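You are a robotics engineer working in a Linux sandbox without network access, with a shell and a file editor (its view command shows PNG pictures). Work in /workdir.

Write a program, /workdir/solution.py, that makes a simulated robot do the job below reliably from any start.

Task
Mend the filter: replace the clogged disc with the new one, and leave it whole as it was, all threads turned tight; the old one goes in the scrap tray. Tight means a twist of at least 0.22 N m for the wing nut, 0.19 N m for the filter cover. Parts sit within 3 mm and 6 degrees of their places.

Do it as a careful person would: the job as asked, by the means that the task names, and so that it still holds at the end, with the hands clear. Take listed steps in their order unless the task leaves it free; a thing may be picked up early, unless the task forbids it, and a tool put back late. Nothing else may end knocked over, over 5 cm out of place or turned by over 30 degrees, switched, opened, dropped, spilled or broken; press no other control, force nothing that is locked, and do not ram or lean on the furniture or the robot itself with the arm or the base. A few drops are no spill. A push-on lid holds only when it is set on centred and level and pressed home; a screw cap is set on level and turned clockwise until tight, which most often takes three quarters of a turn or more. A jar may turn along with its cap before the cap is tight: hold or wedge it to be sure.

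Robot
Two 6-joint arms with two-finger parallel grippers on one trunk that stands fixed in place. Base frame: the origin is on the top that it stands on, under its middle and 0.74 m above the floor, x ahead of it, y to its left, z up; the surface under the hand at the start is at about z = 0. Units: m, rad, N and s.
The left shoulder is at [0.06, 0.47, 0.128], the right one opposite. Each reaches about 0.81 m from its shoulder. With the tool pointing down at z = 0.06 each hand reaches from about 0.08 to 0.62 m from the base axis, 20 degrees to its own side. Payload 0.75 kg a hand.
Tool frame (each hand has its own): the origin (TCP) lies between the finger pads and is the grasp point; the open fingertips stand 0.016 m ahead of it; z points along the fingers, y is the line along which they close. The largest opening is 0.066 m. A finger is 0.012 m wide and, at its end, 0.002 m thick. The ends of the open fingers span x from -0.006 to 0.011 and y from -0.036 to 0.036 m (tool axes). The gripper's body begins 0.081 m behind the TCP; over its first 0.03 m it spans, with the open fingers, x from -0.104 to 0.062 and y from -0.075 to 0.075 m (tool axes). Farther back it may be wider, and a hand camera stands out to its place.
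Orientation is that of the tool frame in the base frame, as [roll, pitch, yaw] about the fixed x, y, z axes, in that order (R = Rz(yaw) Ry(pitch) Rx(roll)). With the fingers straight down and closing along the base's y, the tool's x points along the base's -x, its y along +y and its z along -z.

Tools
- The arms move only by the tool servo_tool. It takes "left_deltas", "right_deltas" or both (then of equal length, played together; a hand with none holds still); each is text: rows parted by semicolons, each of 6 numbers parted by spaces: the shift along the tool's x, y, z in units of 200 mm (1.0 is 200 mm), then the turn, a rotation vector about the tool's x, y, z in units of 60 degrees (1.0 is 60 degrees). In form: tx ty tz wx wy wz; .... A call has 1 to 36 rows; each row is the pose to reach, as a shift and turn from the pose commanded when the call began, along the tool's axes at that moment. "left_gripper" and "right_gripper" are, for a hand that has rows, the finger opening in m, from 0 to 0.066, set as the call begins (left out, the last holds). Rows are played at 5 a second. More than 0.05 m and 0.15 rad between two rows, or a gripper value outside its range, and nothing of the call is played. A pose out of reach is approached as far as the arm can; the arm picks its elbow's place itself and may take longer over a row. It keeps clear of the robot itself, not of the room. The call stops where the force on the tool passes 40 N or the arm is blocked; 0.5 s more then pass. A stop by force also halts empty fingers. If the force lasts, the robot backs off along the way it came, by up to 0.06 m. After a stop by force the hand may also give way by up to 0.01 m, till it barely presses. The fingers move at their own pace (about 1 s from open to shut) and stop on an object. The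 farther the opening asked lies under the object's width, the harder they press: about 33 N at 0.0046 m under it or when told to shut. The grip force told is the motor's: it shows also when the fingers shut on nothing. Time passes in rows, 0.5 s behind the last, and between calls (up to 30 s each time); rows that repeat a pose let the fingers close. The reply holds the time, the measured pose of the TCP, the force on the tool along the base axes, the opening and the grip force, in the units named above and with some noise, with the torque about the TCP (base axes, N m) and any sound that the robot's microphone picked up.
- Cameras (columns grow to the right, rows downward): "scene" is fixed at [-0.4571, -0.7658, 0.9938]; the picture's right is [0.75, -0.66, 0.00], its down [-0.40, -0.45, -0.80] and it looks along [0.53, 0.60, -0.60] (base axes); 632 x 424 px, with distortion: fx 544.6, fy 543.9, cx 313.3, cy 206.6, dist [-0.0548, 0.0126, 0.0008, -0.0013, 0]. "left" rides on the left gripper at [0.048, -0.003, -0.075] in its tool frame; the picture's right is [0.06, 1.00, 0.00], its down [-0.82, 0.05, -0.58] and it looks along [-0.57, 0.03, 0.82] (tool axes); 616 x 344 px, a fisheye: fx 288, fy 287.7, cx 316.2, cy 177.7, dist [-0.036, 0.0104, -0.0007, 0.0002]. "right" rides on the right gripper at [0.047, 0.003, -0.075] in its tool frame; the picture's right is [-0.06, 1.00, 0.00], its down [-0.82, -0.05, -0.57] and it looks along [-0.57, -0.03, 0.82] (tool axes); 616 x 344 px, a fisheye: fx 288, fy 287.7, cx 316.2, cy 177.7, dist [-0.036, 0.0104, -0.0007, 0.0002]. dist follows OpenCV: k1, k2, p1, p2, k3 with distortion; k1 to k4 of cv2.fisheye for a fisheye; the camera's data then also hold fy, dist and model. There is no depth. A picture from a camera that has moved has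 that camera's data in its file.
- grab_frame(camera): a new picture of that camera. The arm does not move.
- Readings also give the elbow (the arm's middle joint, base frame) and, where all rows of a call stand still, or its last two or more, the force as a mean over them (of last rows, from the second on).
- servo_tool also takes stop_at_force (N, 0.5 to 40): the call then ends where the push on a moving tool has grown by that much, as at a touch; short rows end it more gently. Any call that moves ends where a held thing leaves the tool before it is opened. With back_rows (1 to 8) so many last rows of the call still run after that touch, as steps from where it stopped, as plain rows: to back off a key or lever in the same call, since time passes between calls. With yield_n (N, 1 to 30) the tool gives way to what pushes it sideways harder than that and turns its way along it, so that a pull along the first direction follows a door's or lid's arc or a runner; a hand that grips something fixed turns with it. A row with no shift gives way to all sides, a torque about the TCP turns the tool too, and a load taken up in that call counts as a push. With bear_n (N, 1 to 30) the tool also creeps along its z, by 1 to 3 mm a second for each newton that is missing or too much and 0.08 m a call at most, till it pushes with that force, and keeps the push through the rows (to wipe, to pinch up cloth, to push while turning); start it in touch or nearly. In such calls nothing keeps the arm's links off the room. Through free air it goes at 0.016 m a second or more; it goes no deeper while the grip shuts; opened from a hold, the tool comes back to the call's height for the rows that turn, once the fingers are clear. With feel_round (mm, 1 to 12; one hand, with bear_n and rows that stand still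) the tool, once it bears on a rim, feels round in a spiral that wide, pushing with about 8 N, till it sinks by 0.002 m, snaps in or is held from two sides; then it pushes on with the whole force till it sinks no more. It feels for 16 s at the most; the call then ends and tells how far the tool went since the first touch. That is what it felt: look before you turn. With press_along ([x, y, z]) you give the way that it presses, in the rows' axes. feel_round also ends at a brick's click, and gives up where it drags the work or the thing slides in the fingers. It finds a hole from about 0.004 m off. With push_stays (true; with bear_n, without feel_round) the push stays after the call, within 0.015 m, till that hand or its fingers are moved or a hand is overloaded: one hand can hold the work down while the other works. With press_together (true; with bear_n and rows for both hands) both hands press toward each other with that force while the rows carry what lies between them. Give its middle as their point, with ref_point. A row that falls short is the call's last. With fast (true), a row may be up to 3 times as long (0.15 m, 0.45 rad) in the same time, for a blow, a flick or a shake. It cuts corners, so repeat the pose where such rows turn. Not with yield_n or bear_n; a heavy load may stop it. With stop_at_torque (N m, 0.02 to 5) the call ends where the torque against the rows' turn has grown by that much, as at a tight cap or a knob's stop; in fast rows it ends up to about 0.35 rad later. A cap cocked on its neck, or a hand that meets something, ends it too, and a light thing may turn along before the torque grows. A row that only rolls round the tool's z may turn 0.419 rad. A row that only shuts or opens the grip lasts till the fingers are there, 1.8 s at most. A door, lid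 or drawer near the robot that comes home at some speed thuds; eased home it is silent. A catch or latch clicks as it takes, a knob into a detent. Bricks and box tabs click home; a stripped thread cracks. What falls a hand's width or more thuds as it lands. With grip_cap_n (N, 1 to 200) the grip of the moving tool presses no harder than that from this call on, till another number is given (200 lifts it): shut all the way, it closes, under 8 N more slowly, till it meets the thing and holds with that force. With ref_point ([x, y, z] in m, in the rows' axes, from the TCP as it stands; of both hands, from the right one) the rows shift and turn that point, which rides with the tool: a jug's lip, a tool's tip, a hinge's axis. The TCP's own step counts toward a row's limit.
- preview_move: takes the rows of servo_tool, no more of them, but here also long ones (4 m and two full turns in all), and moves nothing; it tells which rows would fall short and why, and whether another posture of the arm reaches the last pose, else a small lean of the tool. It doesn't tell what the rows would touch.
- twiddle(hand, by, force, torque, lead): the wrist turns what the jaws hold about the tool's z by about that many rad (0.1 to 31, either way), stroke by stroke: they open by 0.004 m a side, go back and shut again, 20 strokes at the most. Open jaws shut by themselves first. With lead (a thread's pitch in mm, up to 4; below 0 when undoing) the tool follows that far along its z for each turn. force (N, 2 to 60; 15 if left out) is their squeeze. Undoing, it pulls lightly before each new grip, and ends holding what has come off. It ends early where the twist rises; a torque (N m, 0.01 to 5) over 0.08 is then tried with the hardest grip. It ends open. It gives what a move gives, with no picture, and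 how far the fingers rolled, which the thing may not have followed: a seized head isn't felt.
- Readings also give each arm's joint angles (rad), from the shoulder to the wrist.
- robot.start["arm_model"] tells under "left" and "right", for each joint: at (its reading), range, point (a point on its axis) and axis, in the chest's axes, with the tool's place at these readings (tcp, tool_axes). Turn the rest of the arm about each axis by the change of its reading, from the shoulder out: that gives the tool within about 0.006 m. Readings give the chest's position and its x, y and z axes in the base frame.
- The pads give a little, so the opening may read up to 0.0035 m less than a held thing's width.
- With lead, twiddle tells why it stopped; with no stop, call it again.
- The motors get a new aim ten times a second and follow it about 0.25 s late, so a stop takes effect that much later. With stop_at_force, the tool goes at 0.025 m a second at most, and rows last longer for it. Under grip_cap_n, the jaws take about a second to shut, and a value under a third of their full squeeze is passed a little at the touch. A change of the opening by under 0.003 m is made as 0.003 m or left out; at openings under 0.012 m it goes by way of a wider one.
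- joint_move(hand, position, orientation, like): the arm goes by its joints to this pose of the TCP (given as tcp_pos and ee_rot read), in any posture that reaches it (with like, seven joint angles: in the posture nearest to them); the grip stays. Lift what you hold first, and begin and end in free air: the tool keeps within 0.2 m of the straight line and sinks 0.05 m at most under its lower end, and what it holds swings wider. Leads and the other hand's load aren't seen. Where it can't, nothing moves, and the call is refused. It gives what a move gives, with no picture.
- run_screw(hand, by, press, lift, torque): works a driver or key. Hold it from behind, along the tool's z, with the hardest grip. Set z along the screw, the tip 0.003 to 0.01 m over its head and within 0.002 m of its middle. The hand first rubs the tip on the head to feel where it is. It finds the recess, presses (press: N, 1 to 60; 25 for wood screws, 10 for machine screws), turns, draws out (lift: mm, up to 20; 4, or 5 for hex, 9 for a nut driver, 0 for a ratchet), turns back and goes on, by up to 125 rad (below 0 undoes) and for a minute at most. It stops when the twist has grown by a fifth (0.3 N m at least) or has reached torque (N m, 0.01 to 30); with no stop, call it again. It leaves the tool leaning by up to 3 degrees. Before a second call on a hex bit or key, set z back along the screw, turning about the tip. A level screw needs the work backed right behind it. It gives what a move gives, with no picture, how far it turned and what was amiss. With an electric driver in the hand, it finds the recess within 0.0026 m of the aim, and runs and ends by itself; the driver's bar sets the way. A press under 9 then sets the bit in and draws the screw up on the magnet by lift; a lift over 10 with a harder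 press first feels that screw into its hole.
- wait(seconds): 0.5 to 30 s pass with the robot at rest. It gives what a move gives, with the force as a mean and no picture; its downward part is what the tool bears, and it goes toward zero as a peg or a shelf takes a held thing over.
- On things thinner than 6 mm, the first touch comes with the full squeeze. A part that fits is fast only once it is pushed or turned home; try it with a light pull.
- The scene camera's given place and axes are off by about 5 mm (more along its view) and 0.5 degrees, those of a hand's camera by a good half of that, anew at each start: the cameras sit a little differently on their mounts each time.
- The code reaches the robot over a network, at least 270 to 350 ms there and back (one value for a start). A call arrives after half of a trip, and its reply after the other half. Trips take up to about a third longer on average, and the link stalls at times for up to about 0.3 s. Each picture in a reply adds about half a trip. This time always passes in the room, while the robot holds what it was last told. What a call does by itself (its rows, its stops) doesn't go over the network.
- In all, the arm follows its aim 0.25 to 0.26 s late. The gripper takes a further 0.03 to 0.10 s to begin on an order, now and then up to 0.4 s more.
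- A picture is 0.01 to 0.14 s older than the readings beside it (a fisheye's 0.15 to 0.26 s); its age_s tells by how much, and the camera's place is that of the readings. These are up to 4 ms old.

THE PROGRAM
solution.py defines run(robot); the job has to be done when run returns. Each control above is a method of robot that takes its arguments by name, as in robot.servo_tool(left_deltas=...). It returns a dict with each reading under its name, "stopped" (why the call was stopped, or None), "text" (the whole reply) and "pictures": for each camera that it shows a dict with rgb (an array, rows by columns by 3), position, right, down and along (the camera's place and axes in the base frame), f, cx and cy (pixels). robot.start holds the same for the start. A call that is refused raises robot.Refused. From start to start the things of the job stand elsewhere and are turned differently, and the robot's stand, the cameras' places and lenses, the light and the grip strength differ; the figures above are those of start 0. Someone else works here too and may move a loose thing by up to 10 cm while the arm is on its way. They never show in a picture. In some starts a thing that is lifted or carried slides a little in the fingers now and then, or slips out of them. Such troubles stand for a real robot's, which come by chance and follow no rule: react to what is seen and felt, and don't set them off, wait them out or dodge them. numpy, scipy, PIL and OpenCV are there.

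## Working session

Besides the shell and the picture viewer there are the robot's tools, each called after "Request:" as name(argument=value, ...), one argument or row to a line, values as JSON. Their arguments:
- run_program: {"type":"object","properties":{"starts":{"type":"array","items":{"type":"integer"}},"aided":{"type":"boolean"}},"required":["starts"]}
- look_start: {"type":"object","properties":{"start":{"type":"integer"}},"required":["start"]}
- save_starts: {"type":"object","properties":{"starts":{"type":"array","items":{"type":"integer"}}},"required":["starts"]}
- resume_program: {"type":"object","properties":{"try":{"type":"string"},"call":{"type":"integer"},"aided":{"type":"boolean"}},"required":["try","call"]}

Start 0 reads:
t: 0.0
left_tcp_pos: [0.281, 0.0749, 0.3171]
left_ee_rot: [3.129, -0.007, -3.142]
left_ft_force: [0.1, 1.3, 0.4]
left_moment: [0.0, -0.01, -0.03]
left_grip_width: 0.0661
left_grasp_force: 0.1
left_joint angles: [1.061, 0.518, 0.0, 0.501, 0.0, 2.138, 1.059]
left_elbow: [0.158, 0.295, 0.3589]
right_tcp_pos: [0.3009, -0.1873, 0.3178]
right_ee_rot: [-3.133, -0.005, -3.142]
right_ft_force: [-0.9, 0.5, 0.8]
right_moment: [-0.02, 0.02, 0.01]
right_grip_width: 0.0661
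right_grasp_force: 0.1
right_joint angles: [0.866, 0.103, 0.0, 1.136, 0.0, 1.913, 0.866]
right_elbow: [0.118, -0.401, 0.4202]
chest position: [0.0001, 0.0, 0.128]
chest axes: [[1.0, -0.0002, 0.0], [0.0002, 1.0, 0.0], [0.0, 0.0, 1.0]]
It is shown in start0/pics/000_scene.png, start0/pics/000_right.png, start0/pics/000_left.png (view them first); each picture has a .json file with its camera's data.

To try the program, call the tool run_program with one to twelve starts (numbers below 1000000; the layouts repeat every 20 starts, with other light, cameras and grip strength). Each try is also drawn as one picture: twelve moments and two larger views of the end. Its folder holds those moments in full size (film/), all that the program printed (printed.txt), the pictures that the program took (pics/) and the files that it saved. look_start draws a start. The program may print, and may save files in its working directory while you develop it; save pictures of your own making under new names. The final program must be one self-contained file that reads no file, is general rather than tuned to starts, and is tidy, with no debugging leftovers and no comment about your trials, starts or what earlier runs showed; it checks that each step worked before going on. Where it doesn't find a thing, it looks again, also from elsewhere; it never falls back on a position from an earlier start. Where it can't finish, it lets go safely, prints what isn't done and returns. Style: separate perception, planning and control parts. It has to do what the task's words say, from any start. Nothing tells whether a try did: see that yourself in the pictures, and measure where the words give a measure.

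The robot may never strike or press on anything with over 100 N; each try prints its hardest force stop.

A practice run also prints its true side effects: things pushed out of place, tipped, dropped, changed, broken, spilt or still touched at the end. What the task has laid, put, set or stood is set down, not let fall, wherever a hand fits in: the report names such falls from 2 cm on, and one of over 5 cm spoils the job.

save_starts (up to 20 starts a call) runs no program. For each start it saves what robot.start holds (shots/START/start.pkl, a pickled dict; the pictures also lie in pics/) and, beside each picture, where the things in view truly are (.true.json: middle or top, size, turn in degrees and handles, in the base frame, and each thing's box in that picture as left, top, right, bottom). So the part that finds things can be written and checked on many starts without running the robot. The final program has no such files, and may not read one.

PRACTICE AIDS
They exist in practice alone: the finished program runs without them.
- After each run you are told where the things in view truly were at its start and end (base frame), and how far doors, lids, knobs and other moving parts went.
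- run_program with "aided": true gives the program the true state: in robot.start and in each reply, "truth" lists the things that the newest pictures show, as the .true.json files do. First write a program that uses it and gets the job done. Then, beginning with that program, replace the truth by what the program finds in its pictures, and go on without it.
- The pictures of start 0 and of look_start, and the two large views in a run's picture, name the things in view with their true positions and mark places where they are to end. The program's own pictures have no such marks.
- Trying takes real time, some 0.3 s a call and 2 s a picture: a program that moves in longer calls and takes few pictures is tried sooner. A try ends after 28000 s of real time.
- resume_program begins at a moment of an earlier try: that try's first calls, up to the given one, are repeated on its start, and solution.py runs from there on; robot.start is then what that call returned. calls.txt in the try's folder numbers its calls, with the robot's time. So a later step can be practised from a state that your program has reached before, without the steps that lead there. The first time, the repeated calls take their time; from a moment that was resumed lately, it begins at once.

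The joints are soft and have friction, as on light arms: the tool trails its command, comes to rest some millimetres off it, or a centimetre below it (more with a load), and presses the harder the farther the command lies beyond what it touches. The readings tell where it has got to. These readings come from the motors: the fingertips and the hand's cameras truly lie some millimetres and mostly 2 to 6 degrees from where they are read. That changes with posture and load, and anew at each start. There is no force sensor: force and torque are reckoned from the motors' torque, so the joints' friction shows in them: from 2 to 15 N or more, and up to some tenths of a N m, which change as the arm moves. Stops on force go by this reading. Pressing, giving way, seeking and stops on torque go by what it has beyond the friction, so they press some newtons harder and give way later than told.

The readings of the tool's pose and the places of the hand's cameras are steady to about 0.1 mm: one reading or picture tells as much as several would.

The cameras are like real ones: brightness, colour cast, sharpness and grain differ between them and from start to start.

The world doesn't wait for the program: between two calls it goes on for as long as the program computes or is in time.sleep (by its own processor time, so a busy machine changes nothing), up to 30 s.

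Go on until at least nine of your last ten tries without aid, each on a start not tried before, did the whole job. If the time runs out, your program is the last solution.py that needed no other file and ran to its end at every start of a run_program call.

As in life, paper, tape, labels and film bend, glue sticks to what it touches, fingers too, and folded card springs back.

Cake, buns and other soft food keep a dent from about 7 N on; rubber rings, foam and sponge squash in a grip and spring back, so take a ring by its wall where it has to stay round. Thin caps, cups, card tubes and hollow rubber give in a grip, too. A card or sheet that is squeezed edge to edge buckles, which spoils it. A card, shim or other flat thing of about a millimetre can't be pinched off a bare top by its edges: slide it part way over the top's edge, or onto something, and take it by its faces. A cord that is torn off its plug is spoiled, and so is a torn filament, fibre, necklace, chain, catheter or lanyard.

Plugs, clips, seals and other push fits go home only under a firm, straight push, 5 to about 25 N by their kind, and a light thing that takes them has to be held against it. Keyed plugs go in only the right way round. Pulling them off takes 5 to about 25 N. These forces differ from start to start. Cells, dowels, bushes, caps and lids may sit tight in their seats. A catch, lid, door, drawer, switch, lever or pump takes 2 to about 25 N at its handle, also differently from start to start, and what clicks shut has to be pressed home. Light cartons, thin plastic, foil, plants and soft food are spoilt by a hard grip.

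```bash
cd /workdir && ls -laR . | head -50 && for f in start0/pics/*.json; do echo $f; cat $f; echo; done; nproc; python3 -V; python3 -c "import cv2, scipy, numpy; print(cv2.__version__, scipy.__version__, numpy.__version__)"
```

```text
.:
total 16
drwxr-xr-x  4 agent agent 4096 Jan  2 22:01 .
drwxr-xr-x 22 root  root  4096 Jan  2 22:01 ..
drwxr-xr-x  2 agent agent 4096 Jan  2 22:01 pics
drwxr-xr-x  3 agent agent 4096 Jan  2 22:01 start0

./pics:
total 8
drwxr-xr-x 2 agent agent 4096 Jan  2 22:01 .
drwxr-xr-x 4 agent agent 4096 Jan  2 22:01 ..

./start0:
total 12
drwxr-xr-x 3 agent agent 4096 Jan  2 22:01 .
drwxr-xr-x 4 agent agent 4096 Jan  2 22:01 ..
drwxr-xr-x 2 agent agent 4096 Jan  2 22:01 pics

./start0/pics:
total 992
drwxr-xr-x 2 agent agent   4096 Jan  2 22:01 .
drwxr-xr-x 3 agent agent   4096 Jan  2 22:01 ..
-rw-r--r-- 1 agent agent    272 Jan  1  1970 000_left.json
-rw-r--r-- 1 agent agent 305739 Jan  1  1970 000_left.png
-rw-r--r-- 1 agent agent    276 Jan  1  1970 000_right.json
-rw-r--r-- 1 agent agent 306679 Jan  1  1970 000_right.png
-rw-r--r-- 1 agent agent    277 Jan  1  1970 000_scene.json
-rw-r--r-- 1 agent agent 377896 Jan  1  1970 000_scene.png
start0/pics/000_left.json
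{"position": [0.2332, 0.072, 0.3911], "right": [-0.0606, 0.9981, 0.0137], "down": [0.8206, 0.042, 0.5699], "along": [0.5682, 0.0457, -0.8216], "f": 288.0, "cx": 316.2, "cy": 177.7, "fy": 287.7, "dist": [-0.036, 0.0104, -0.0007, 0.0002], "model": "fisheye", "age_s": 0.233}
start0/pics/000_right.json
{"position": [0.2524, -0.1826, 0.3926], "right": [0.0584, 0.9982, -0.0088], "down": [0.8206, -0.043, 0.5699], "along": [0.5685, -0.0405, -0.8217], "f": 288.0, "cx": 316.2, "cy": 177.7, "fy": 287.7, "dist": [-0.036, 0.0104, -0.0007, 0.0002], "model": "fisheye", "age_s": 0.249}
start0/pics/000_scene.json
{"position": [-0.4571, -0.7658, 0.9938], "right": [0.7509, -0.6605, 0.0], "down": [-0.3994, -0.4541, -0.7964], "along": [0.526, 0.598, -0.6048], "f": 544.6, "cx": 313.3, "cy": 206.6, "fy": 543.9, "dist": [-0.0548, 0.0126, 0.0008, -0.0013, 0], "model": "radial", "age_s": 0.066}
2
Python 3.13.15
4.12.0 1.16.1 2.3.5
```

View /workdir/start0/pics/000_scene.png

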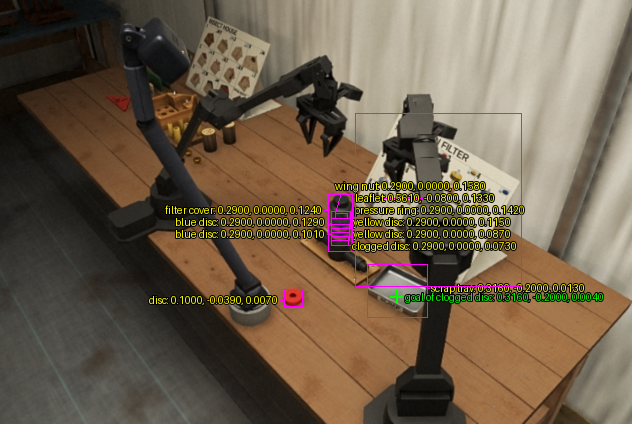

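View /workdir/start0/pics/000_right.png

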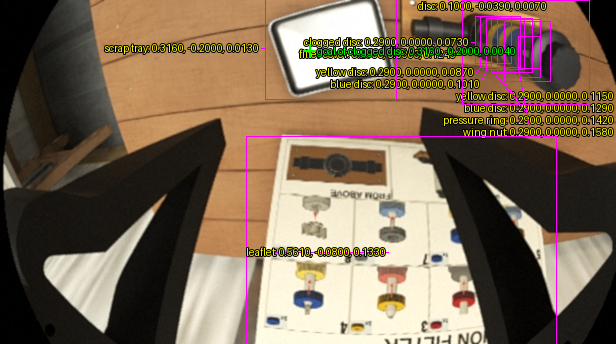

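View /workdir/start0/pics/000_left.png

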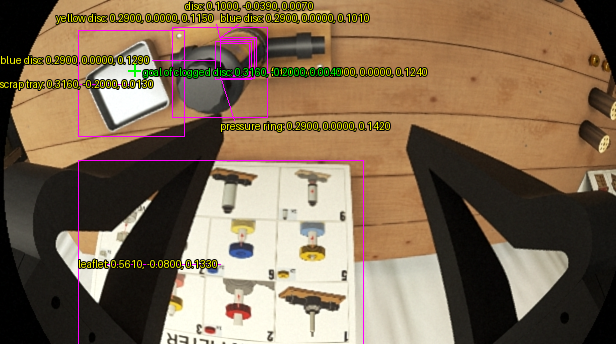

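Request:
save_starts(
  starts=[0,1,2,3,4,5,6,7,8,9,10,11,12,13,14,15,16,17,18,19],
)

```text
shots/0: start.pkl, pics/000_scene.true.json, pics/000_right.true.json, pics/000_left.true.json
shots/1: start.pkl, pics/000_scene.true.json, pics/000_right.true.json, pics/000_left.true.json
shots/2: start.pkl, pics/000_scene.true.json, pics/000_right.true.json, pics/000_left.true.json
shots/3: start.pkl, pics/000_scene.true.json, pics/000_right.true.json, pics/000_left.true.json
shots/4: start.pkl, pics/000_scene.true.json, pics/000_right.true.json, pics/000_left.true.json
shots/5: start.pkl, pics/000_scene.true.json, pics/000_right.true.json, pics/000_left.true.json
shots/6: start.pkl, pics/000_scene.true.json, pics/000_right.true.json, pics/000_left.true.json
shots/7: start.pkl, pics/000_scene.true.json, pics/000_right.true.json, pics/000_left.true.json
shots/8: start.pkl, pics/000_scene.true.json, pics/000_right.true.json, pics/000_left.true.json
shots/9: start.pkl, pics/000_scene.true.json, pics/000_right.true.json, pics/000_left.true.json
shots/10: start.pkl, pics/000_scene.true.json, pics/000_right.true.json, pics/000_left.true.json
shots/11: start.pkl, pics/000_scene.true.json, pics/000_right.true.json, pics/000_left.true.json
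shots/12: start.pkl, pics/000_scene.true.json, pics/000_right.true.json, pics/000_left.true.json
shots/13: start.pkl, pics/000_scene.true.json, pics/000_right.true.json, pics/000_left.true.json
shots/14: start.pkl, pics/000_scene.true.json, pics/000_right.true.json, pics/000_left.true.json
shots/15: start.pkl, pics/000_scene.true.json, pics/000_right.true.json, pics/000_left.true.json
shots/16: start.pkl, pics/000_scene.true.json, pics/000_right.true.json, pics/000_left.true.json
shots/17: start.pkl, pics/000_scene.true.json, pics/000_right.true.json, pics/000_left.true.json
shots/18: start.pkl, pics/000_scene.true.json, pics/000_right.true.json, pics/000_left.true.json
shots/19: start.pkl, pics/000_scene.true.json, pics/000_right.true.json, pics/000_left.true.json
```

```bash
cd /workdir && ls -R shots/0; cat shots/0/pics/000_scene.true.json; echo; python3 -c "
import pickle
d=pickle.load(open('shots/0/start.pkl','rb'))
for k,v in d.items():
    if k=='pictures':
        for c,p in v.items(): print(c,{a:(b if a!='rgb' else b.shape) for a,b in p.items()})
    else: print(k,repr(v))
"
```

```text
shots/0:
pics
start.pkl

shots/0/pics:
000_left.json
000_left.png
000_left.true.json
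000_right.json
000_right.png
000_right.true.json
000_scene.json
000_scene.png
000_scene.true.json
{"time_s": 0.0, "things": [{"name": "disc", "centre": [0.1, -0.039, 0.007], "size": [0.046, 0.046, 0.014], "yaw": 150.0, "tilt": 0, "foot_top_z": [0.0, 0.014], "box": [284, 289, 302, 306]}, {"name": "yellow disc", "centre": [0.29, 0.0, 0.087], "size": [0.046, 0.046, 0.014], "yaw": -90.0, "tilt": 0, "foot_top_z": [0.08, 0.094], "box": [331, 232, 349, 240]}, {"name": "blue disc", "centre": [0.29, 0.0, 0.101], "size": [0.046, 0.046, 0.014], "yaw": -90.0, "tilt": 0, "foot_top_z": [0.094, 0.108], "box": [331, 228, 349, 236]}, {"name": "yellow disc", "centre": [0.29, 0.0, 0.115], "size": [0.046, 0.046, 0.014], "yaw": -90.0, "tilt": 0, "foot_top_z": [0.108, 0.122], "box": [331, 224, 349, 232]}, {"name": "blue disc", "centre": [0.29, 0.0, 0.129], "size": [0.046, 0.046, 0.014], "yaw": -90.0, "tilt": 0, "foot_top_z": [0.122, 0.136], "box": [331, 218, 350, 228]}, {"name": "pressure ring", "centre": [0.29, 0.0, 0.142], "size": [0.046, 0.046, 0.012], "yaw": -90.0, "tilt": 0, "foot_top_z": [0.136, 0.148], "box": [331, 211, 350, 224]}, {"name": "wing nut", "centre": [0.29, 0.0, 0.158], "size": [0.042, 0.028, 0.02], "yaw": -90.0, "tilt": 0, "foot_top_z": [0.148, 0.168], "box": [335, 213, 347, 218]}, {"name": "filter cover", "centre": [0.29, 0.0, 0.124], "size": [0.06, 0.06, 0.148], "yaw": -90.0, "tilt": 0, "foot_top_z": [0.05, 0.198], "box": [328, 194, 352, 251]}, {"name": "clogged disc", "centre": [0.29, 0.0, 0.073], "size": [0.046, 0.046, 0.014], "yaw": -90.0, "tilt": 0, "foot_top_z": [0.066, 0.08], "box": [331, 236, 348, 245]}, {"name": "scrap tray", "top": [0.316, -0.2, 0.004], "size": [0.13, 0.1], "yaw": -78.0}, {"name": "scrap tray", "centre": [0.316, -0.2, 0.013], "size": [0.14, 0.11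, 0.025], "yaw": -78.0, "tilt": 0, "foot_top_z": [0.0, 0.025], "box": [367, 264, 427, 317]}, {"name": "leaflet", "centre": [0.561, -0.08, 0.133], "size": [0.42, 0.193, 0.265], "yaw": -95.0, "tilt": 0, "foot_top_z": [0.0, 0.265], "box": [355, 113, 521, 286]}]}
stopped None
text 't: 0.0\nleft_tcp_pos: [0.281, 0.0749, 0.3171]\nleft_ee_rot: [3.129, -0.007, -3.142]\nleft_ft_force: [0.1, 1.3, 0.4]\nleft_moment: [0.0, -0.01, -0.03]\nleft_grip_width: 0.0661\nleft_grasp_force: 0.1\nleft_joint angles: [1.061, 0.518, 0.0, 0.501, 0.0, 2.138, 1.059]\nleft_elbow: [0.158, 0.295, 0.3589]\nright_tcp_pos: [0.3009, -0.1873, 0.3178]\nright_ee_rot: [-3.133, -0.005, -3.142]\nright_ft_force: [-0.9, 0.5, 0.8]\nright_moment: [-0.02, 0.02, 0.01]\nright_grip_width: 0.0661\nright_grasp_force: 0.1\nright_joint angles: [0.866, 0.103, 0.0, 1.136, 0.0, 1.913, 0.866]\nright_elbow: [0.118, -0.401, 0.4202]\nchest position: [0.0001, 0.0, 0.128]\nchest axes: [[1.0, -0.0002, 0.0], [0.0002, 1.0, 0.0], [0.0, 0.0, 1.0]]'
t 0.0
left_tcp_pos [0.281, 0.0749, 0.3171]
left_ee_rot [3.129, -0.007, -3.142]
left_ft_force [0.1, 1.3, 0.4]
left_moment [0.0, -0.01, -0.03]
left_grip_width 0.0661
left_grasp_force 0.1
left_joint angles [1.061, 0.518, 0.0, 0.501, 0.0, 2.138, 1.059]
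left_elbow [0.158, 0.295, 0.3589]
right_tcp_pos [0.3009, -0.1873, 0.3178]
right_ee_rot [-3.133, -0.005, -3.142]
right_ft_force [-0.9, 0.5, 0.8]
right_moment [-0.02, 0.02, 0.01]
right_grip_width 0.0661
right_grasp_force 0.1
right_joint angles [0.866, 0.103, 0.0, 1.136, 0.0, 1.913, 0.866]
right_elbow [0.118, -0.401, 0.4202]
chest position [0.0001, 0.0, 0.128]
chest axes [[1.0, -0.0002, 0.0], [0.0002, 1.0, 0.0], [0.0, 0.0, 1.0]]
scene {'position': array([-0.4571, -0.7658,  0.9938]), 'right': array([ 0.7509, -0.6605,  0.    ]), 'down': array([-0.3994, -0.4541, -0.7964]), 'along': array([ 0.526 ,  0.598 , -0.6048]), 'f': 544.6, 'cx': 313.3, 'cy': 206.6, 'fy': 543.9, 'dist': array([-0.0548,  0.0126,  0.0008, -0.0013,  0.    ]), 'model': 'radial', 'age_s': 0.066, 'rgb': (424, 632, 3)}
right {'position': array([ 0.2524, -0.1826,  0.3926]), 'right': array([ 0.0584,  0.9982, -0.0088]), 'down': array([ 0.8206, -0.043 ,  0.5699]), 'along': array([ 0.5685, -0.0405, -0.8217]), 'f': 288.0, 'cx': 316.2, 'cy': 177.7, 'fy': 287.7, 'dist': array([-0.036 ,  0.0104, -0.0007,  0.0002]), 'model': 'fisheye', 'age_s': 0.249, 'rgb': (344, 616, 3)}
left {'position': array([0.2332, 0.072 , 0.3911]), 'right': array([-0.0606,  0.9981,  0.0137]), 'down': array([0.8206, 0.042 , 0.5699]), 'along': array([ 0.5682,  0.0457, -0.8216]), 'f': 288.0, 'cx': 316.2, 'cy': 177.7, 'fy': 287.7, 'dist': array([-0.036 ,  0.0104, -0.0007,  0.0002]), 'model': 'fisheye', 'age_s': 0.233, 'rgb': (344, 616, 3)}
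arm_model {'left': {'at': [1.06064, 0.51749, 0.00017, 0.50039, 0.0, 2.13803, 1.05941], 'range': [[-3.05433, 3.05433], [-1.81514, 1.22173], [0.0, 0.0], [0.03491, 3.10669], [-3.05433, 3.05433], [-1.8326, 2.19911], [-3.05433, 3.05433]], 'point': [[0.06, 0.47, -0.048], [0.06, 0.47, 0.0], [0.06, 0.47, 0.0], [0.1577, 0.2953, 0.2313], [0.2408, 0.1468, 0.3363], [0.2824, 0.0725, 0.3888], [0.2816, 0.0738, 0.2841]], 'axis': [[0.0, 0.0, -1.0], [0.8727, 0.4883, 0.0], [0.0, 0.0, 0.0], [0.8727, 0.4883, 0.0], [-0.4155, 0.7427, -0.5251], [0.8727, 0.4882, -0.0001], [0.0071, -0.0125, 0.9999]], 'slides': [False, False, False, False, False, False, False], 'tcp': [0.281, 0.075, 0.1891], 'tool_axes': [[-1.0, 0.0005, 0.0063], [0.0005, 0.9999, 0.0125], [-0.0063, 0.0125, -0.9999]]}, 'right': {'at': [0.86586, 0.10332, 0.0, 1.13708, -0.0007, 1.91253, 0.86516], 'range': [[-3.05433, 3.05433], [-1.81514, 1.22173], [0.0, 0.0], [0.03491, 3.10669], [-3.05433, 3.05433], [-1.8326, 2.19911], [-3.05433, 3.05433]], 'point': [[0.06, -0.47, -0.048], [0.06, -0.47, 0.0], [0.06, -0.47, 0.0], [0.1184, -0.4013, 0.2923], [0.241, -0.2573, 0.3572], [0.3023, -0.1852, 0.3897], [0.3016, -0.1862, 0.2849]], 'axis': [[0.0, 0.0, 1.0], [-0.7616, 0.648, 0.0], [0.0, 0.0, 0.0], [-0.7616, 0.648, 0.0], [0.613, 0.7204, 0.3245], [-0.7614, 0.6482, -0.0007], [-0.0067, -0.0089, -0.9999]], 'slides': [False, False, False, False, False, False, False], 'tcp': [0.3011, -0.187, 0.1899], 'tool_axes': [[-1.0, 0.0004, 0.0059], [0.0003, 1.0, -0.0089], [-0.0059, -0.0089, -0.9999]]}}
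```

```bash
cd /workdir && python3 -c "
import json
for s in range(20):
    print('---',s)
    d=json.load(open(f'shots/{s}/pics/000_scene.true.json'))
    for t in d['things']:
        print('  ',t['name'],t.get('centre',t.get('top')),t['size'],t['yaw'],t.get('tilt'))
"
mkdir -p tmp; python3 -c "
from PIL import Image
for k in range(0,20,6):
    im=Image.new('RGB',(632*3,424*2))
    for i,s in enumerate(range(k,min(k+6,20))):
        im.paste(Image.open(f'shots/{s}/pics/000_scene.png'),((i%3)*632,(i//3)*424))
    im.save(f'tmp/scenes{k}.png')
"
```

```text
--- 0
   disc [0.1, -0.039, 0.007] [0.046, 0.046, 0.014] 150.0 0
   yellow disc [0.29, 0.0, 0.087] [0.046, 0.046, 0.014] -90.0 0
   blue disc [0.29, 0.0, 0.101] [0.046, 0.046, 0.014] -90.0 0
   yellow disc [0.29, 0.0, 0.115] [0.046, 0.046, 0.014] -90.0 0
   blue disc [0.29, 0.0, 0.129] [0.046, 0.046, 0.014] -90.0 0
   pressure ring [0.29, 0.0, 0.142] [0.046, 0.046, 0.012] -90.0 0
   wing nut [0.29, 0.0, 0.158] [0.042, 0.028, 0.02] -90.0 0
   filter cover [0.29, 0.0, 0.124] [0.06, 0.06, 0.148] -90.0 0
   clogged disc [0.29, 0.0, 0.073] [0.046, 0.046, 0.014] -90.0 0
   scrap tray [0.316, -0.2, 0.004] [0.13, 0.1] -78.0 None
   scrap tray [0.316, -0.2, 0.013] [0.14, 0.11, 0.025] -78.0 0
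   leaflet [0.561, -0.08, 0.133] [0.42, 0.193, 0.265] -95.0 0
--- 1
   disc [0.104, -0.178, 0.007] [0.046, 0.046, 0.014] 176.0 0
   yellow disc [0.24, 0.05, 0.087] [0.046, 0.046, 0.014] -90.0 0
   blue disc [0.24, 0.05, 0.101] [0.046, 0.046, 0.014] -90.0 0
   yellow disc [0.24, 0.05, 0.115] [0.046, 0.046, 0.014] -90.0 0
   blue disc [0.24, 0.05, 0.129] [0.046, 0.046, 0.014] -90.0 0
   pressure ring [0.24, 0.05, 0.142] [0.046, 0.046, 0.012] -90.0 0
   wing nut [0.24, 0.05, 0.158] [0.042, 0.028, 0.02] -90.0 0
   filter cover [0.24, 0.05, 0.124] [0.06, 0.06, 0.148] -90.0 0
   clogged disc [0.24, 0.05, 0.073] [0.046, 0.046, 0.014] -90.0 0
   scrap tray [0.31, -0.22, 0.004] [0.13, 0.1] -90.0 None
   scrap tray [0.31, -0.22, 0.013] [0.14, 0.11, 0.025] -90.0 0
   drilled log [0.275, 0.745, 0.036] [0.046, 0.046, 0.072] -90.0 0
   thumb nut [0.195, 0.7, 0.009] [0.026, 0.026, 0.018] -90.0 0
   drilled log [0.355, 0.745, 0.036] [0.046, 0.046, 0.072] -90.0 0
   leaflet [0.532, 0.046, 0.133] [0.42, 0.193, 0.265] -83.0 0
   thumb nut [0.195, 0.76, 0.009] [0.026, 0.026, 0.018] -90.0 0
--- 2
   disc [0.109, 0.02, 0.007] [0.046, 0.046, 0.014] -26.0 0
   yellow disc [0.24, 0.05, 0.087] [0.046, 0.046, 0.014] -90.0 0
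   blue disc [0.24, 0.05, 0.101] [0.046, 0.046, 0.014] -90.0 0
   yellow disc [0.24, 0.05, 0.115] [0.046, 0.046, 0.014] -90.0 0
   blue disc [0.24, 0.05, 0.129] [0.046, 0.046, 0.014] -90.0 0
   pressure ring [0.24, 0.05, 0.142] [0.046, 0.046, 0.012] -90.0 0
   wing nut [0.24, 0.05, 0.158] [0.042, 0.028, 0.02] -90.0 0
   filter cover [0.24, 0.05, 0.124] [0.06, 0.06, 0.148] -90.0 0
   clogged disc [0.24, 0.05, 0.073] [0.046, 0.046, 0.014] -90.0 0
   scrap tray [0.31, -0.22, 0.004] [0.13, 0.1] -90.0 None
   scrap tray [0.31, -0.22, 0.013] [0.14, 0.11, 0.025] -90.0 0
   leaflet [0.504, 0.003, 0.133] [0.42, 0.193, 0.265] -92.0 0
--- 3
   disc [0.216, -0.162, 0.007] [0.046, 0.046, 0.014] 117.0 0
   yellow disc [0.29, 0.0, 0.087] [0.046, 0.046, 0.014] -90.0 0
   blue disc [0.29, 0.0, 0.101] [0.046, 0.046, 0.014] -90.0 0
   yellow disc [0.29, 0.0, 0.115] [0.046, 0.046, 0.014] -90.0 0
   blue disc [0.29, 0.0, 0.129] [0.046, 0.046, 0.014] -90.0 0
   pressure ring [0.29, 0.0, 0.142] [0.046, 0.046, 0.012] -90.0 0
   wing nut [0.29, 0.0, 0.158] [0.042, 0.028, 0.02] -90.0 0
   filter cover [0.29, 0.0, 0.124] [0.06, 0.06, 0.148] -90.0 0
   clogged disc [0.29, 0.0, 0.073] [0.046, 0.046, 0.014] -90.0 0
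   scrap tray [0.36, -0.27, 0.004] [0.13, 0.1] -90.0 None
   scrap tray [0.36, -0.27, 0.013] [0.14, 0.11, 0.025] -90.0 0
   thumb nut [0.245, 0.65, 0.009] [0.026, 0.026, 0.018] -90.0 0
   drilled log [0.325, 0.695, 0.036] [0.046, 0.046, 0.072] -90.0 0
   drilled log [0.405, 0.695, 0.036] [0.046, 0.046, 0.072] -90.0 0
   thumb nut [0.245, 0.71, 0.009] [0.026, 0.026, 0.018] -90.0 0
   leaflet [0.589, -0.104, 0.133] [0.42, 0.193, 0.265] -99.0 0
--- 4
   disc [0.23, -0.07, 0.007] [0.046, 0.046, 0.014] 99.0 0
   yellow disc [0.14, 0.05, 0.087] [0.046, 0.046, 0.014] -90.0 0
   blue disc [0.14, 0.05, 0.101] [0.046, 0.046, 0.014] -90.0 0
   yellow disc [0.14, 0.05, 0.115] [0.046, 0.046, 0.014] -90.0 0
   blue disc [0.14, 0.05, 0.129] [0.046, 0.046, 0.014] -90.0 0
   pressure ring [0.14, 0.05, 0.142] [0.046, 0.046, 0.012] -90.0 0
   wing nut [0.14, 0.05, 0.158] [0.042, 0.028, 0.02] -90.0 0
   filter cover [0.14, 0.05, 0.124] [0.06, 0.06, 0.148] -90.0 0
   clogged disc [0.14, 0.05, 0.073] [0.046, 0.046, 0.014] -90.0 0
   scrap tray [0.21, -0.22, 0.004] [0.13, 0.1] -90.0 None
   leaflet [0.422, 0.13, 0.133] [0.42, 0.193, 0.265] -103.0 0
   scrap tray [0.21, -0.22, 0.013] [0.14, 0.11, 0.025] -90.0 0
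--- 5
   disc [0.331, -0.064, 0.007] [0.046, 0.046, 0.014] 113.0 0
   yellow disc [0.24, 0.0, 0.087] [0.046, 0.046, 0.014] -90.0 0
   blue disc [0.24, 0.0, 0.101] [0.046, 0.046, 0.014] -90.0 0
   yellow disc [0.24, 0.0, 0.115] [0.046, 0.046, 0.014] -90.0 0
   blue disc [0.24, 0.0, 0.129] [0.046, 0.046, 0.014] -90.0 0
   pressure ring [0.24, 0.0, 0.142] [0.046, 0.046, 0.012] -90.0 0
   wing nut [0.24, 0.0, 0.158] [0.042, 0.028, 0.02] -90.0 0
   filter cover [0.24, 0.0, 0.124] [0.06, 0.06, 0.148] -90.0 0
   clogged disc [0.24, 0.0, 0.073] [0.046, 0.046, 0.014] -90.0 0
   scrap tray [0.214, -0.192, 0.004] [0.13, 0.1] 9.0 None
   leaflet [0.478, -0.108, 0.133] [0.42, 0.193, 0.265] -91.0 0
   scrap tray [0.214, -0.192, 0.013] [0.14, 0.11, 0.025] 9.0 0
--- 6
   disc [0.129, -0.241, 0.007] [0.046, 0.046, 0.014] 97.0 0
   yellow disc [0.29, 0.0, 0.087] [0.046, 0.046, 0.014] -90.0 0
   blue disc [0.29, 0.0, 0.101] [0.046, 0.046, 0.014] -90.0 0
   yellow disc [0.29, 0.0, 0.115] [0.046, 0.046, 0.014] -90.0 0
   blue disc [0.29, 0.0, 0.129] [0.046, 0.046, 0.014] -90.0 0
   pressure ring [0.29, 0.0, 0.142] [0.046, 0.046, 0.012] -90.0 0
   wing nut [0.29, 0.0, 0.158] [0.042, 0.028, 0.02] -90.0 0
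   filter cover [0.29, 0.0, 0.124] [0.06, 0.06, 0.148] -90.0 0
   clogged disc [0.29, 0.0, 0.073] [0.046, 0.046, 0.014] -90.0 0
   scrap tray [0.36, -0.27, 0.004] [0.13, 0.1] -90.0 None
   scrap tray [0.36, -0.27, 0.013] [0.14, 0.11, 0.025] -90.0 0
   thumb nut [0.245, 0.65, 0.009] [0.026, 0.026, 0.018] -90.0 0
   drilled log [0.325, 0.695, 0.036] [0.046, 0.046, 0.072] -90.0 0
   drilled log [0.405, 0.695, 0.036] [0.046, 0.046, 0.072] -90.0 0
   leaflet [0.568, -0.103, 0.133] [0.42, 0.193, 0.265] -97.0 0
   thumb nut [0.245, 0.71, 0.009] [0.026, 0.026, 0.018] -90.0 0
--- 7
   disc [0.067, 0.111, 0.007] [0.046, 0.046, 0.014] 65.0 0
   yellow disc [0.19, 0.05, 0.087] [0.046, 0.046, 0.014] -90.0 0
   blue disc [0.19, 0.05, 0.101] [0.046, 0.046, 0.014] -90.0 0
   yellow disc [0.19, 0.05, 0.115] [0.046, 0.046, 0.014] -90.0 0
   blue disc [0.19, 0.05, 0.129] [0.046, 0.046, 0.014] -90.0 0
   pressure ring [0.19, 0.05, 0.142] [0.046, 0.046, 0.012] -90.0 0
   wing nut [0.19, 0.05, 0.158] [0.042, 0.028, 0.02] -90.0 0
   filter cover [0.19, 0.05, 0.124] [0.06, 0.06, 0.148] -90.0 0
   clogged disc [0.19, 0.05, 0.073] [0.046, 0.046, 0.014] -90.0 0
   scrap tray [0.26, -0.22, 0.004] [0.13, 0.1] -90.0 None
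   leaflet [0.392, 0.121, 0.133] [0.42, 0.193, 0.265] -92.0 0
   scrap tray [0.26, -0.22, 0.013] [0.14, 0.11, 0.025] -90.0 0
--- 8
   disc [0.13, -0.249, 0.007] [0.046, 0.046, 0.014] 29.0 0
   yellow disc [0.19, 0.0, 0.087] [0.046, 0.046, 0.014] -90.0 0
   blue disc [0.19, 0.0, 0.101] [0.046, 0.046, 0.014] -90.0 0
   yellow disc [0.19, 0.0, 0.115] [0.046, 0.046, 0.014] -90.0 0
   blue disc [0.19, 0.0, 0.129] [0.046, 0.046, 0.014] -90.0 0
   pressure ring [0.19, 0.0, 0.142] [0.046, 0.046, 0.012] -90.0 0
   wing nut [0.19, 0.0, 0.158] [0.042, 0.028, 0.02] -90.0 0
   filter cover [0.19, 0.0, 0.124] [0.06, 0.06, 0.148] -90.0 0
   clogged disc [0.19, 0.0, 0.073] [0.046, 0.046, 0.014] -90.0 0
   scrap tray [0.26, -0.27, 0.004] [0.13, 0.1] -90.0 None
   drilled log [0.305, 0.695, 0.036] [0.046, 0.046, 0.072] -90.0 0
   scrap tray [0.26, -0.27, 0.013] [0.14, 0.11, 0.025] -90.0 0
   drilled log [0.225, 0.695, 0.036] [0.046, 0.046, 0.072] -90.0 0
   thumb nut [0.145, 0.65, 0.009] [0.026, 0.026, 0.018] -90.0 0
   thick bamboo tube [0.232, 0.777, 0.041] [0.021, 0.021, 0.072] -90.0 0
   thumb nut [0.145, 0.71, 0.009] [0.026, 0.026, 0.018] -90.0 0
--- 9
   disc [0.318, -0.097, 0.007] [0.046, 0.046, 0.014] -32.0 0
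   yellow disc [0.24, 0.05, 0.087] [0.046, 0.046, 0.014] -90.0 0
   blue disc [0.24, 0.05, 0.101] [0.046, 0.046, 0.014] -90.0 0
   yellow disc [0.24, 0.05, 0.115] [0.046, 0.046, 0.014] -90.0 0
   blue disc [0.24, 0.05, 0.129] [0.046, 0.046, 0.014] -90.0 0
   pressure ring [0.24, 0.05, 0.142] [0.046, 0.046, 0.012] -90.0 0
   wing nut [0.24, 0.05, 0.158] [0.042, 0.028, 0.02] -90.0 0
   filter cover [0.24, 0.05, 0.124] [0.06, 0.06, 0.148] -90.0 0
   clogged disc [0.24, 0.05, 0.073] [0.046, 0.046, 0.014] -90.0 0
   scrap tray [0.31, -0.22, 0.004] [0.13, 0.1] -90.0 None
   leaflet [0.466, 0.177, 0.133] [0.42, 0.193, 0.265] -80.0 0
   scrap tray [0.31, -0.22, 0.013] [0.14, 0.11, 0.025] -90.0 0
--- 10
   disc [0.19, -0.136, 0.007] [0.046, 0.046, 0.014] 116.0 0
   yellow disc [0.24, 0.05, 0.087] [0.046, 0.046, 0.014] -90.0 0
   blue disc [0.24, 0.05, 0.101] [0.046, 0.046, 0.014] -90.0 0
   yellow disc [0.24, 0.05, 0.115] [0.046, 0.046, 0.014] -90.0 0
   blue disc [0.24, 0.05, 0.129] [0.046, 0.046, 0.014] -90.0 0
   pressure ring [0.24, 0.05, 0.142] [0.046, 0.046, 0.012] -90.0 0
   wing nut [0.24, 0.05, 0.158] [0.042, 0.028, 0.02] -90.0 0
   filter cover [0.24, 0.05, 0.124] [0.06, 0.06, 0.148] -90.0 0
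   clogged disc [0.24, 0.05, 0.073] [0.046, 0.046, 0.014] -90.0 0
   scrap tray [0.31, -0.22, 0.004] [0.13, 0.1] -90.0 None
   scrap tray [0.31, -0.22, 0.013] [0.14, 0.11, 0.025] -90.0 0
   leaflet [0.527, -0.021, 0.133] [0.42, 0.193, 0.265] -79.0 0
   drilled log [0.275, 0.745, 0.036] [0.046, 0.046, 0.072] -90.0 0
   thumb nut [0.195, 0.7, 0.009] [0.026, 0.026, 0.018] -90.0 0
   drilled log [0.355, 0.745, 0.036] [0.046, 0.046, 0.072] -90.0 0
   thumb nut [0.195, 0.76, 0.009] [0.026, 0.026, 0.018] -90.0 0
--- 11
   disc [0.109, -0.004, 0.007] [0.046, 0.046, 0.014] 49.0 0
   yellow disc [0.24, 0.05, 0.087] [0.046, 0.046, 0.014] -90.0 0
   blue disc [0.24, 0.05, 0.101] [0.046, 0.046, 0.014] -90.0 0
   yellow disc [0.24, 0.05, 0.115] [0.046, 0.046, 0.014] -90.0 0
   blue disc [0.24, 0.05, 0.129] [0.046, 0.046, 0.014] -90.0 0
   pressure ring [0.24, 0.05, 0.142] [0.046, 0.046, 0.012] -90.0 0
   wing nut [0.24, 0.05, 0.158] [0.042, 0.028, 0.02] -90.0 0
   filter cover [0.24, 0.05, 0.124] [0.06, 0.06, 0.148] -90.0 0
   clogged disc [0.24, 0.05, 0.073] [0.046, 0.046, 0.014] -90.0 0
   scrap tray [0.31, -0.22, 0.004] [0.13, 0.1] -90.0 None
   leaflet [0.467, 0.174, 0.133] [0.42, 0.193, 0.265] -82.0 0
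   scrap tray [0.31, -0.22, 0.013] [0.14, 0.11, 0.025] -90.0 0
--- 12
   disc [0.112, 0.093, 0.007] [0.046, 0.046, 0.014] 100.0 0
   yellow disc [0.24, 0.05, 0.087] [0.046, 0.046, 0.014] -90.0 0
   blue disc [0.24, 0.05, 0.101] [0.046, 0.046, 0.014] -90.0 0
   yellow disc [0.24, 0.05, 0.115] [0.046, 0.046, 0.014] -90.0 0
   blue disc [0.24, 0.05, 0.129] [0.046, 0.046, 0.014] -90.0 0
   pressure ring [0.24, 0.05, 0.142] [0.046, 0.046, 0.012] -90.0 0
   wing nut [0.24, 0.05, 0.158] [0.042, 0.028, 0.02] -90.0 0
   filter cover [0.24, 0.05, 0.124] [0.06, 0.06, 0.148] -90.0 0
   clogged disc [0.24, 0.05, 0.073] [0.046, 0.046, 0.014] -90.0 0
   scrap tray [0.31, -0.22, 0.004] [0.13, 0.1] -90.0 None
   scrap tray [0.31, -0.22, 0.013] [0.14, 0.11, 0.025] -90.0 0
   leaflet [0.562, 0.187, 0.133] [0.42, 0.193, 0.265] -90.0 0
--- 13
   disc [0.098, -0.19, 0.007] [0.046, 0.046, 0.014] 172.0 0
   yellow disc [0.24, 0.05, 0.087] [0.046, 0.046, 0.014] -90.0 0
   blue disc [0.24, 0.05, 0.101] [0.046, 0.046, 0.014] -90.0 0
   yellow disc [0.24, 0.05, 0.115] [0.046, 0.046, 0.014] -90.0 0
   blue disc [0.24, 0.05, 0.129] [0.046, 0.046, 0.014] -90.0 0
   pressure ring [0.24, 0.05, 0.142] [0.046, 0.046, 0.012] -90.0 0
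   wing nut [0.24, 0.05, 0.158] [0.042, 0.028, 0.02] -90.0 0
   filter cover [0.24, 0.05, 0.124] [0.06, 0.06, 0.148] -90.0 0
   clogged disc [0.24, 0.05, 0.073] [0.046, 0.046, 0.014] -90.0 0
   scrap tray [0.31, -0.22, 0.004] [0.13, 0.1] -90.0 None
   scrap tray [0.31, -0.22, 0.013] [0.14, 0.11, 0.025] -90.0 0
   leaflet [0.518, -0.058, 0.133] [0.42, 0.193, 0.265] -100.0 0
   drilled log [0.275, 0.745, 0.036] [0.046, 0.046, 0.072] -90.0 0
   thumb nut [0.195, 0.7, 0.009] [0.026, 0.026, 0.018] -90.0 0
   drilled log [0.355, 0.745, 0.036] [0.046, 0.046, 0.072] -90.0 0
   thumb nut [0.195, 0.76, 0.009] [0.026, 0.026, 0.018] -90.0 0
--- 14
   disc [0.312, -0.07, 0.007] [0.046, 0.046, 0.014] -46.0 0
   yellow disc [0.24, 0.05, 0.087] [0.046, 0.046, 0.014] -90.0 0
   blue disc [0.24, 0.05, 0.101] [0.046, 0.046, 0.014] -90.0 0
   yellow disc [0.24, 0.05, 0.115] [0.046, 0.046, 0.014] -90.0 0
   blue disc [0.24, 0.05, 0.129] [0.046, 0.046, 0.014] -90.0 0
   pressure ring [0.24, 0.05, 0.142] [0.046, 0.046, 0.012] -90.0 0
   wing nut [0.24, 0.05, 0.158] [0.042, 0.028, 0.02] -90.0 0
   filter cover [0.24, 0.05, 0.124] [0.06, 0.06, 0.148] -90.0 0
   clogged disc [0.24, 0.05, 0.073] [0.046, 0.046, 0.014] -90.0 0
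   scrap tray [0.31, -0.22, 0.004] [0.13, 0.1] -90.0 None
   scrap tray [0.31, -0.22, 0.013] [0.14, 0.11, 0.025] -90.0 0
   leaflet [0.497, 0.116, 0.133] [0.42, 0.193, 0.265] -81.0 0
--- 15
   disc [0.158, -0.024, 0.007] [0.046, 0.046, 0.014] -144.0 0
   yellow disc [0.24, 0.05, 0.087] [0.046, 0.046, 0.014] -90.0 0
   blue disc [0.24, 0.05, 0.101] [0.046, 0.046, 0.014] -90.0 0
   yellow disc [0.24, 0.05, 0.115] [0.046, 0.046, 0.014] -90.0 0
   blue disc [0.24, 0.05, 0.129] [0.046, 0.046, 0.014] -90.0 0
   pressure ring [0.24, 0.05, 0.142] [0.046, 0.046, 0.012] -90.0 0
   wing nut [0.24, 0.05, 0.158] [0.042, 0.028, 0.02] -90.0 0
   filter cover [0.24, 0.05, 0.124] [0.06, 0.06, 0.148] -90.0 0
   clogged disc [0.24, 0.05, 0.073] [0.046, 0.046, 0.014] -90.0 0
   scrap tray [0.31, -0.22, 0.004] [0.13, 0.1] -90.0 None
   scrap tray [0.31, -0.22, 0.013] [0.14, 0.11, 0.025] -90.0 0
   leaflet [0.53, 0.089, 0.133] [0.42, 0.193, 0.265] -90.0 0
--- 16
   disc [0.171, -0.097, 0.007] [0.046, 0.046, 0.014] 76.0 0
   yellow disc [0.19, 0.05, 0.087] [0.046, 0.046, 0.014] -90.0 0
   blue disc [0.19, 0.05, 0.101] [0.046, 0.046, 0.014] -90.0 0
   yellow disc [0.19, 0.05, 0.115] [0.046, 0.046, 0.014] -90.0 0
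   blue disc [0.19, 0.05, 0.129] [0.046, 0.046, 0.014] -90.0 0
   pressure ring [0.19, 0.05, 0.142] [0.046, 0.046, 0.012] -90.0 0
   wing nut [0.19, 0.05, 0.158] [0.042, 0.028, 0.02] -90.0 0
   filter cover [0.19, 0.05, 0.124] [0.06, 0.06, 0.148] -90.0 0
   clogged disc [0.19, 0.05, 0.073] [0.046, 0.046, 0.014] -90.0 0
   scrap tray [0.26, -0.22, 0.004] [0.13, 0.1] -90.0 None
   scrap tray [0.26, -0.22, 0.013] [0.14, 0.11, 0.025] -90.0 0
   leaflet [0.453, 0.108, 0.133] [0.42, 0.193, 0.265] -107.0 0
   drilled log [0.305, 0.745, 0.036] [0.046, 0.046, 0.072] -90.0 0
   drilled log [0.225, 0.745, 0.036] [0.046, 0.046, 0.072] -90.0 0
   thumb nut [0.145, 0.7, 0.009] [0.026, 0.026, 0.018] -90.0 0
--- 17
   disc [0.119, 0.042, 0.007] [0.046, 0.046, 0.014] 122.0 0
   yellow disc [0.24, 0.05, 0.087] [0.046, 0.046, 0.014] -90.0 0
   blue disc [0.24, 0.05, 0.101] [0.046, 0.046, 0.014] -90.0 0
   yellow disc [0.24, 0.05, 0.115] [0.046, 0.046, 0.014] -90.0 0
   blue disc [0.24, 0.05, 0.129] [0.046, 0.046, 0.014] -90.0 0
   pressure ring [0.24, 0.05, 0.142] [0.046, 0.046, 0.012] -90.0 0
   wing nut [0.24, 0.05, 0.158] [0.042, 0.028, 0.02] -90.0 0
   filter cover [0.24, 0.05, 0.124] [0.06, 0.06, 0.148] -90.0 0
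   clogged disc [0.24, 0.05, 0.073] [0.046, 0.046, 0.014] -90.0 0
   scrap tray [0.31, -0.22, 0.004] [0.13, 0.1] -90.0 None
   scrap tray [0.31, -0.22, 0.013] [0.14, 0.11, 0.025] -90.0 0
   leaflet [0.541, 0.112, 0.133] [0.42, 0.193, 0.265] -99.0 0
--- 18
   disc [0.107, -0.157, 0.007] [0.046, 0.046, 0.014] -16.0 0
   yellow disc [0.19, 0.0, 0.087] [0.046, 0.046, 0.014] -90.0 0
   blue disc [0.19, 0.0, 0.101] [0.046, 0.046, 0.014] -90.0 0
   yellow disc [0.19, 0.0, 0.115] [0.046, 0.046, 0.014] -90.0 0
   blue disc [0.19, 0.0, 0.129] [0.046, 0.046, 0.014] -90.0 0
   pressure ring [0.19, 0.0, 0.142] [0.046, 0.046, 0.012] -90.0 0
   wing nut [0.19, 0.0, 0.158] [0.042, 0.028, 0.02] -90.0 0
   filter cover [0.19, 0.0, 0.124] [0.06, 0.06, 0.148] -90.0 0
   clogged disc [0.19, 0.0, 0.073] [0.046, 0.046, 0.014] -90.0 0
   scrap tray [0.26, -0.27, 0.004] [0.13, 0.1] -90.0 None
   scrap tray [0.26, -0.27, 0.013] [0.14, 0.11, 0.025] -90.0 0
   drilled log [0.305, 0.695, 0.036] [0.046, 0.046, 0.072] -90.0 0
   drilled log [0.225, 0.695, 0.036] [0.046, 0.046, 0.072] -90.0 0
   thumb nut [0.145, 0.65, 0.009] [0.026, 0.026, 0.018] -90.0 0
   thumb nut [0.145, 0.71, 0.009] [0.026, 0.026, 0.018] -90.0 0
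   thick bamboo tube [0.232, 0.777, 0.041] [0.021, 0.021, 0.072] -90.0 0
--- 19
   disc [0.141, -0.137, 0.007] [0.046, 0.046, 0.014] -115.0 0
   yellow disc [0.29, 0.05, 0.087] [0.046, 0.046, 0.014] -90.0 0
   blue disc [0.29, 0.05, 0.101] [0.046, 0.046, 0.014] -90.0 0
   yellow disc [0.29, 0.05, 0.115] [0.046, 0.046, 0.014] -90.0 0
   blue disc [0.29, 0.05, 0.129] [0.046, 0.046, 0.014] -90.0 0
   pressure ring [0.29, 0.05, 0.142] [0.046, 0.046, 0.012] -90.0 0
   wing nut [0.29, 0.05, 0.158] [0.042, 0.028, 0.02] -90.0 0
   filter cover [0.29, 0.05, 0.124] [0.06, 0.06, 0.148] -90.0 0
   clogged disc [0.29, 0.05, 0.073] [0.046, 0.046, 0.014] -90.0 0
   scrap tray [0.36, -0.22, 0.004] [0.13, 0.1] -90.0 None
   leaflet [0.52, 0.101, 0.133] [0.42, 0.193, 0.265] -76.0 0
   scrap tray [0.36, -0.22, 0.013] [0.14, 0.11, 0.025] -90.0 0
```

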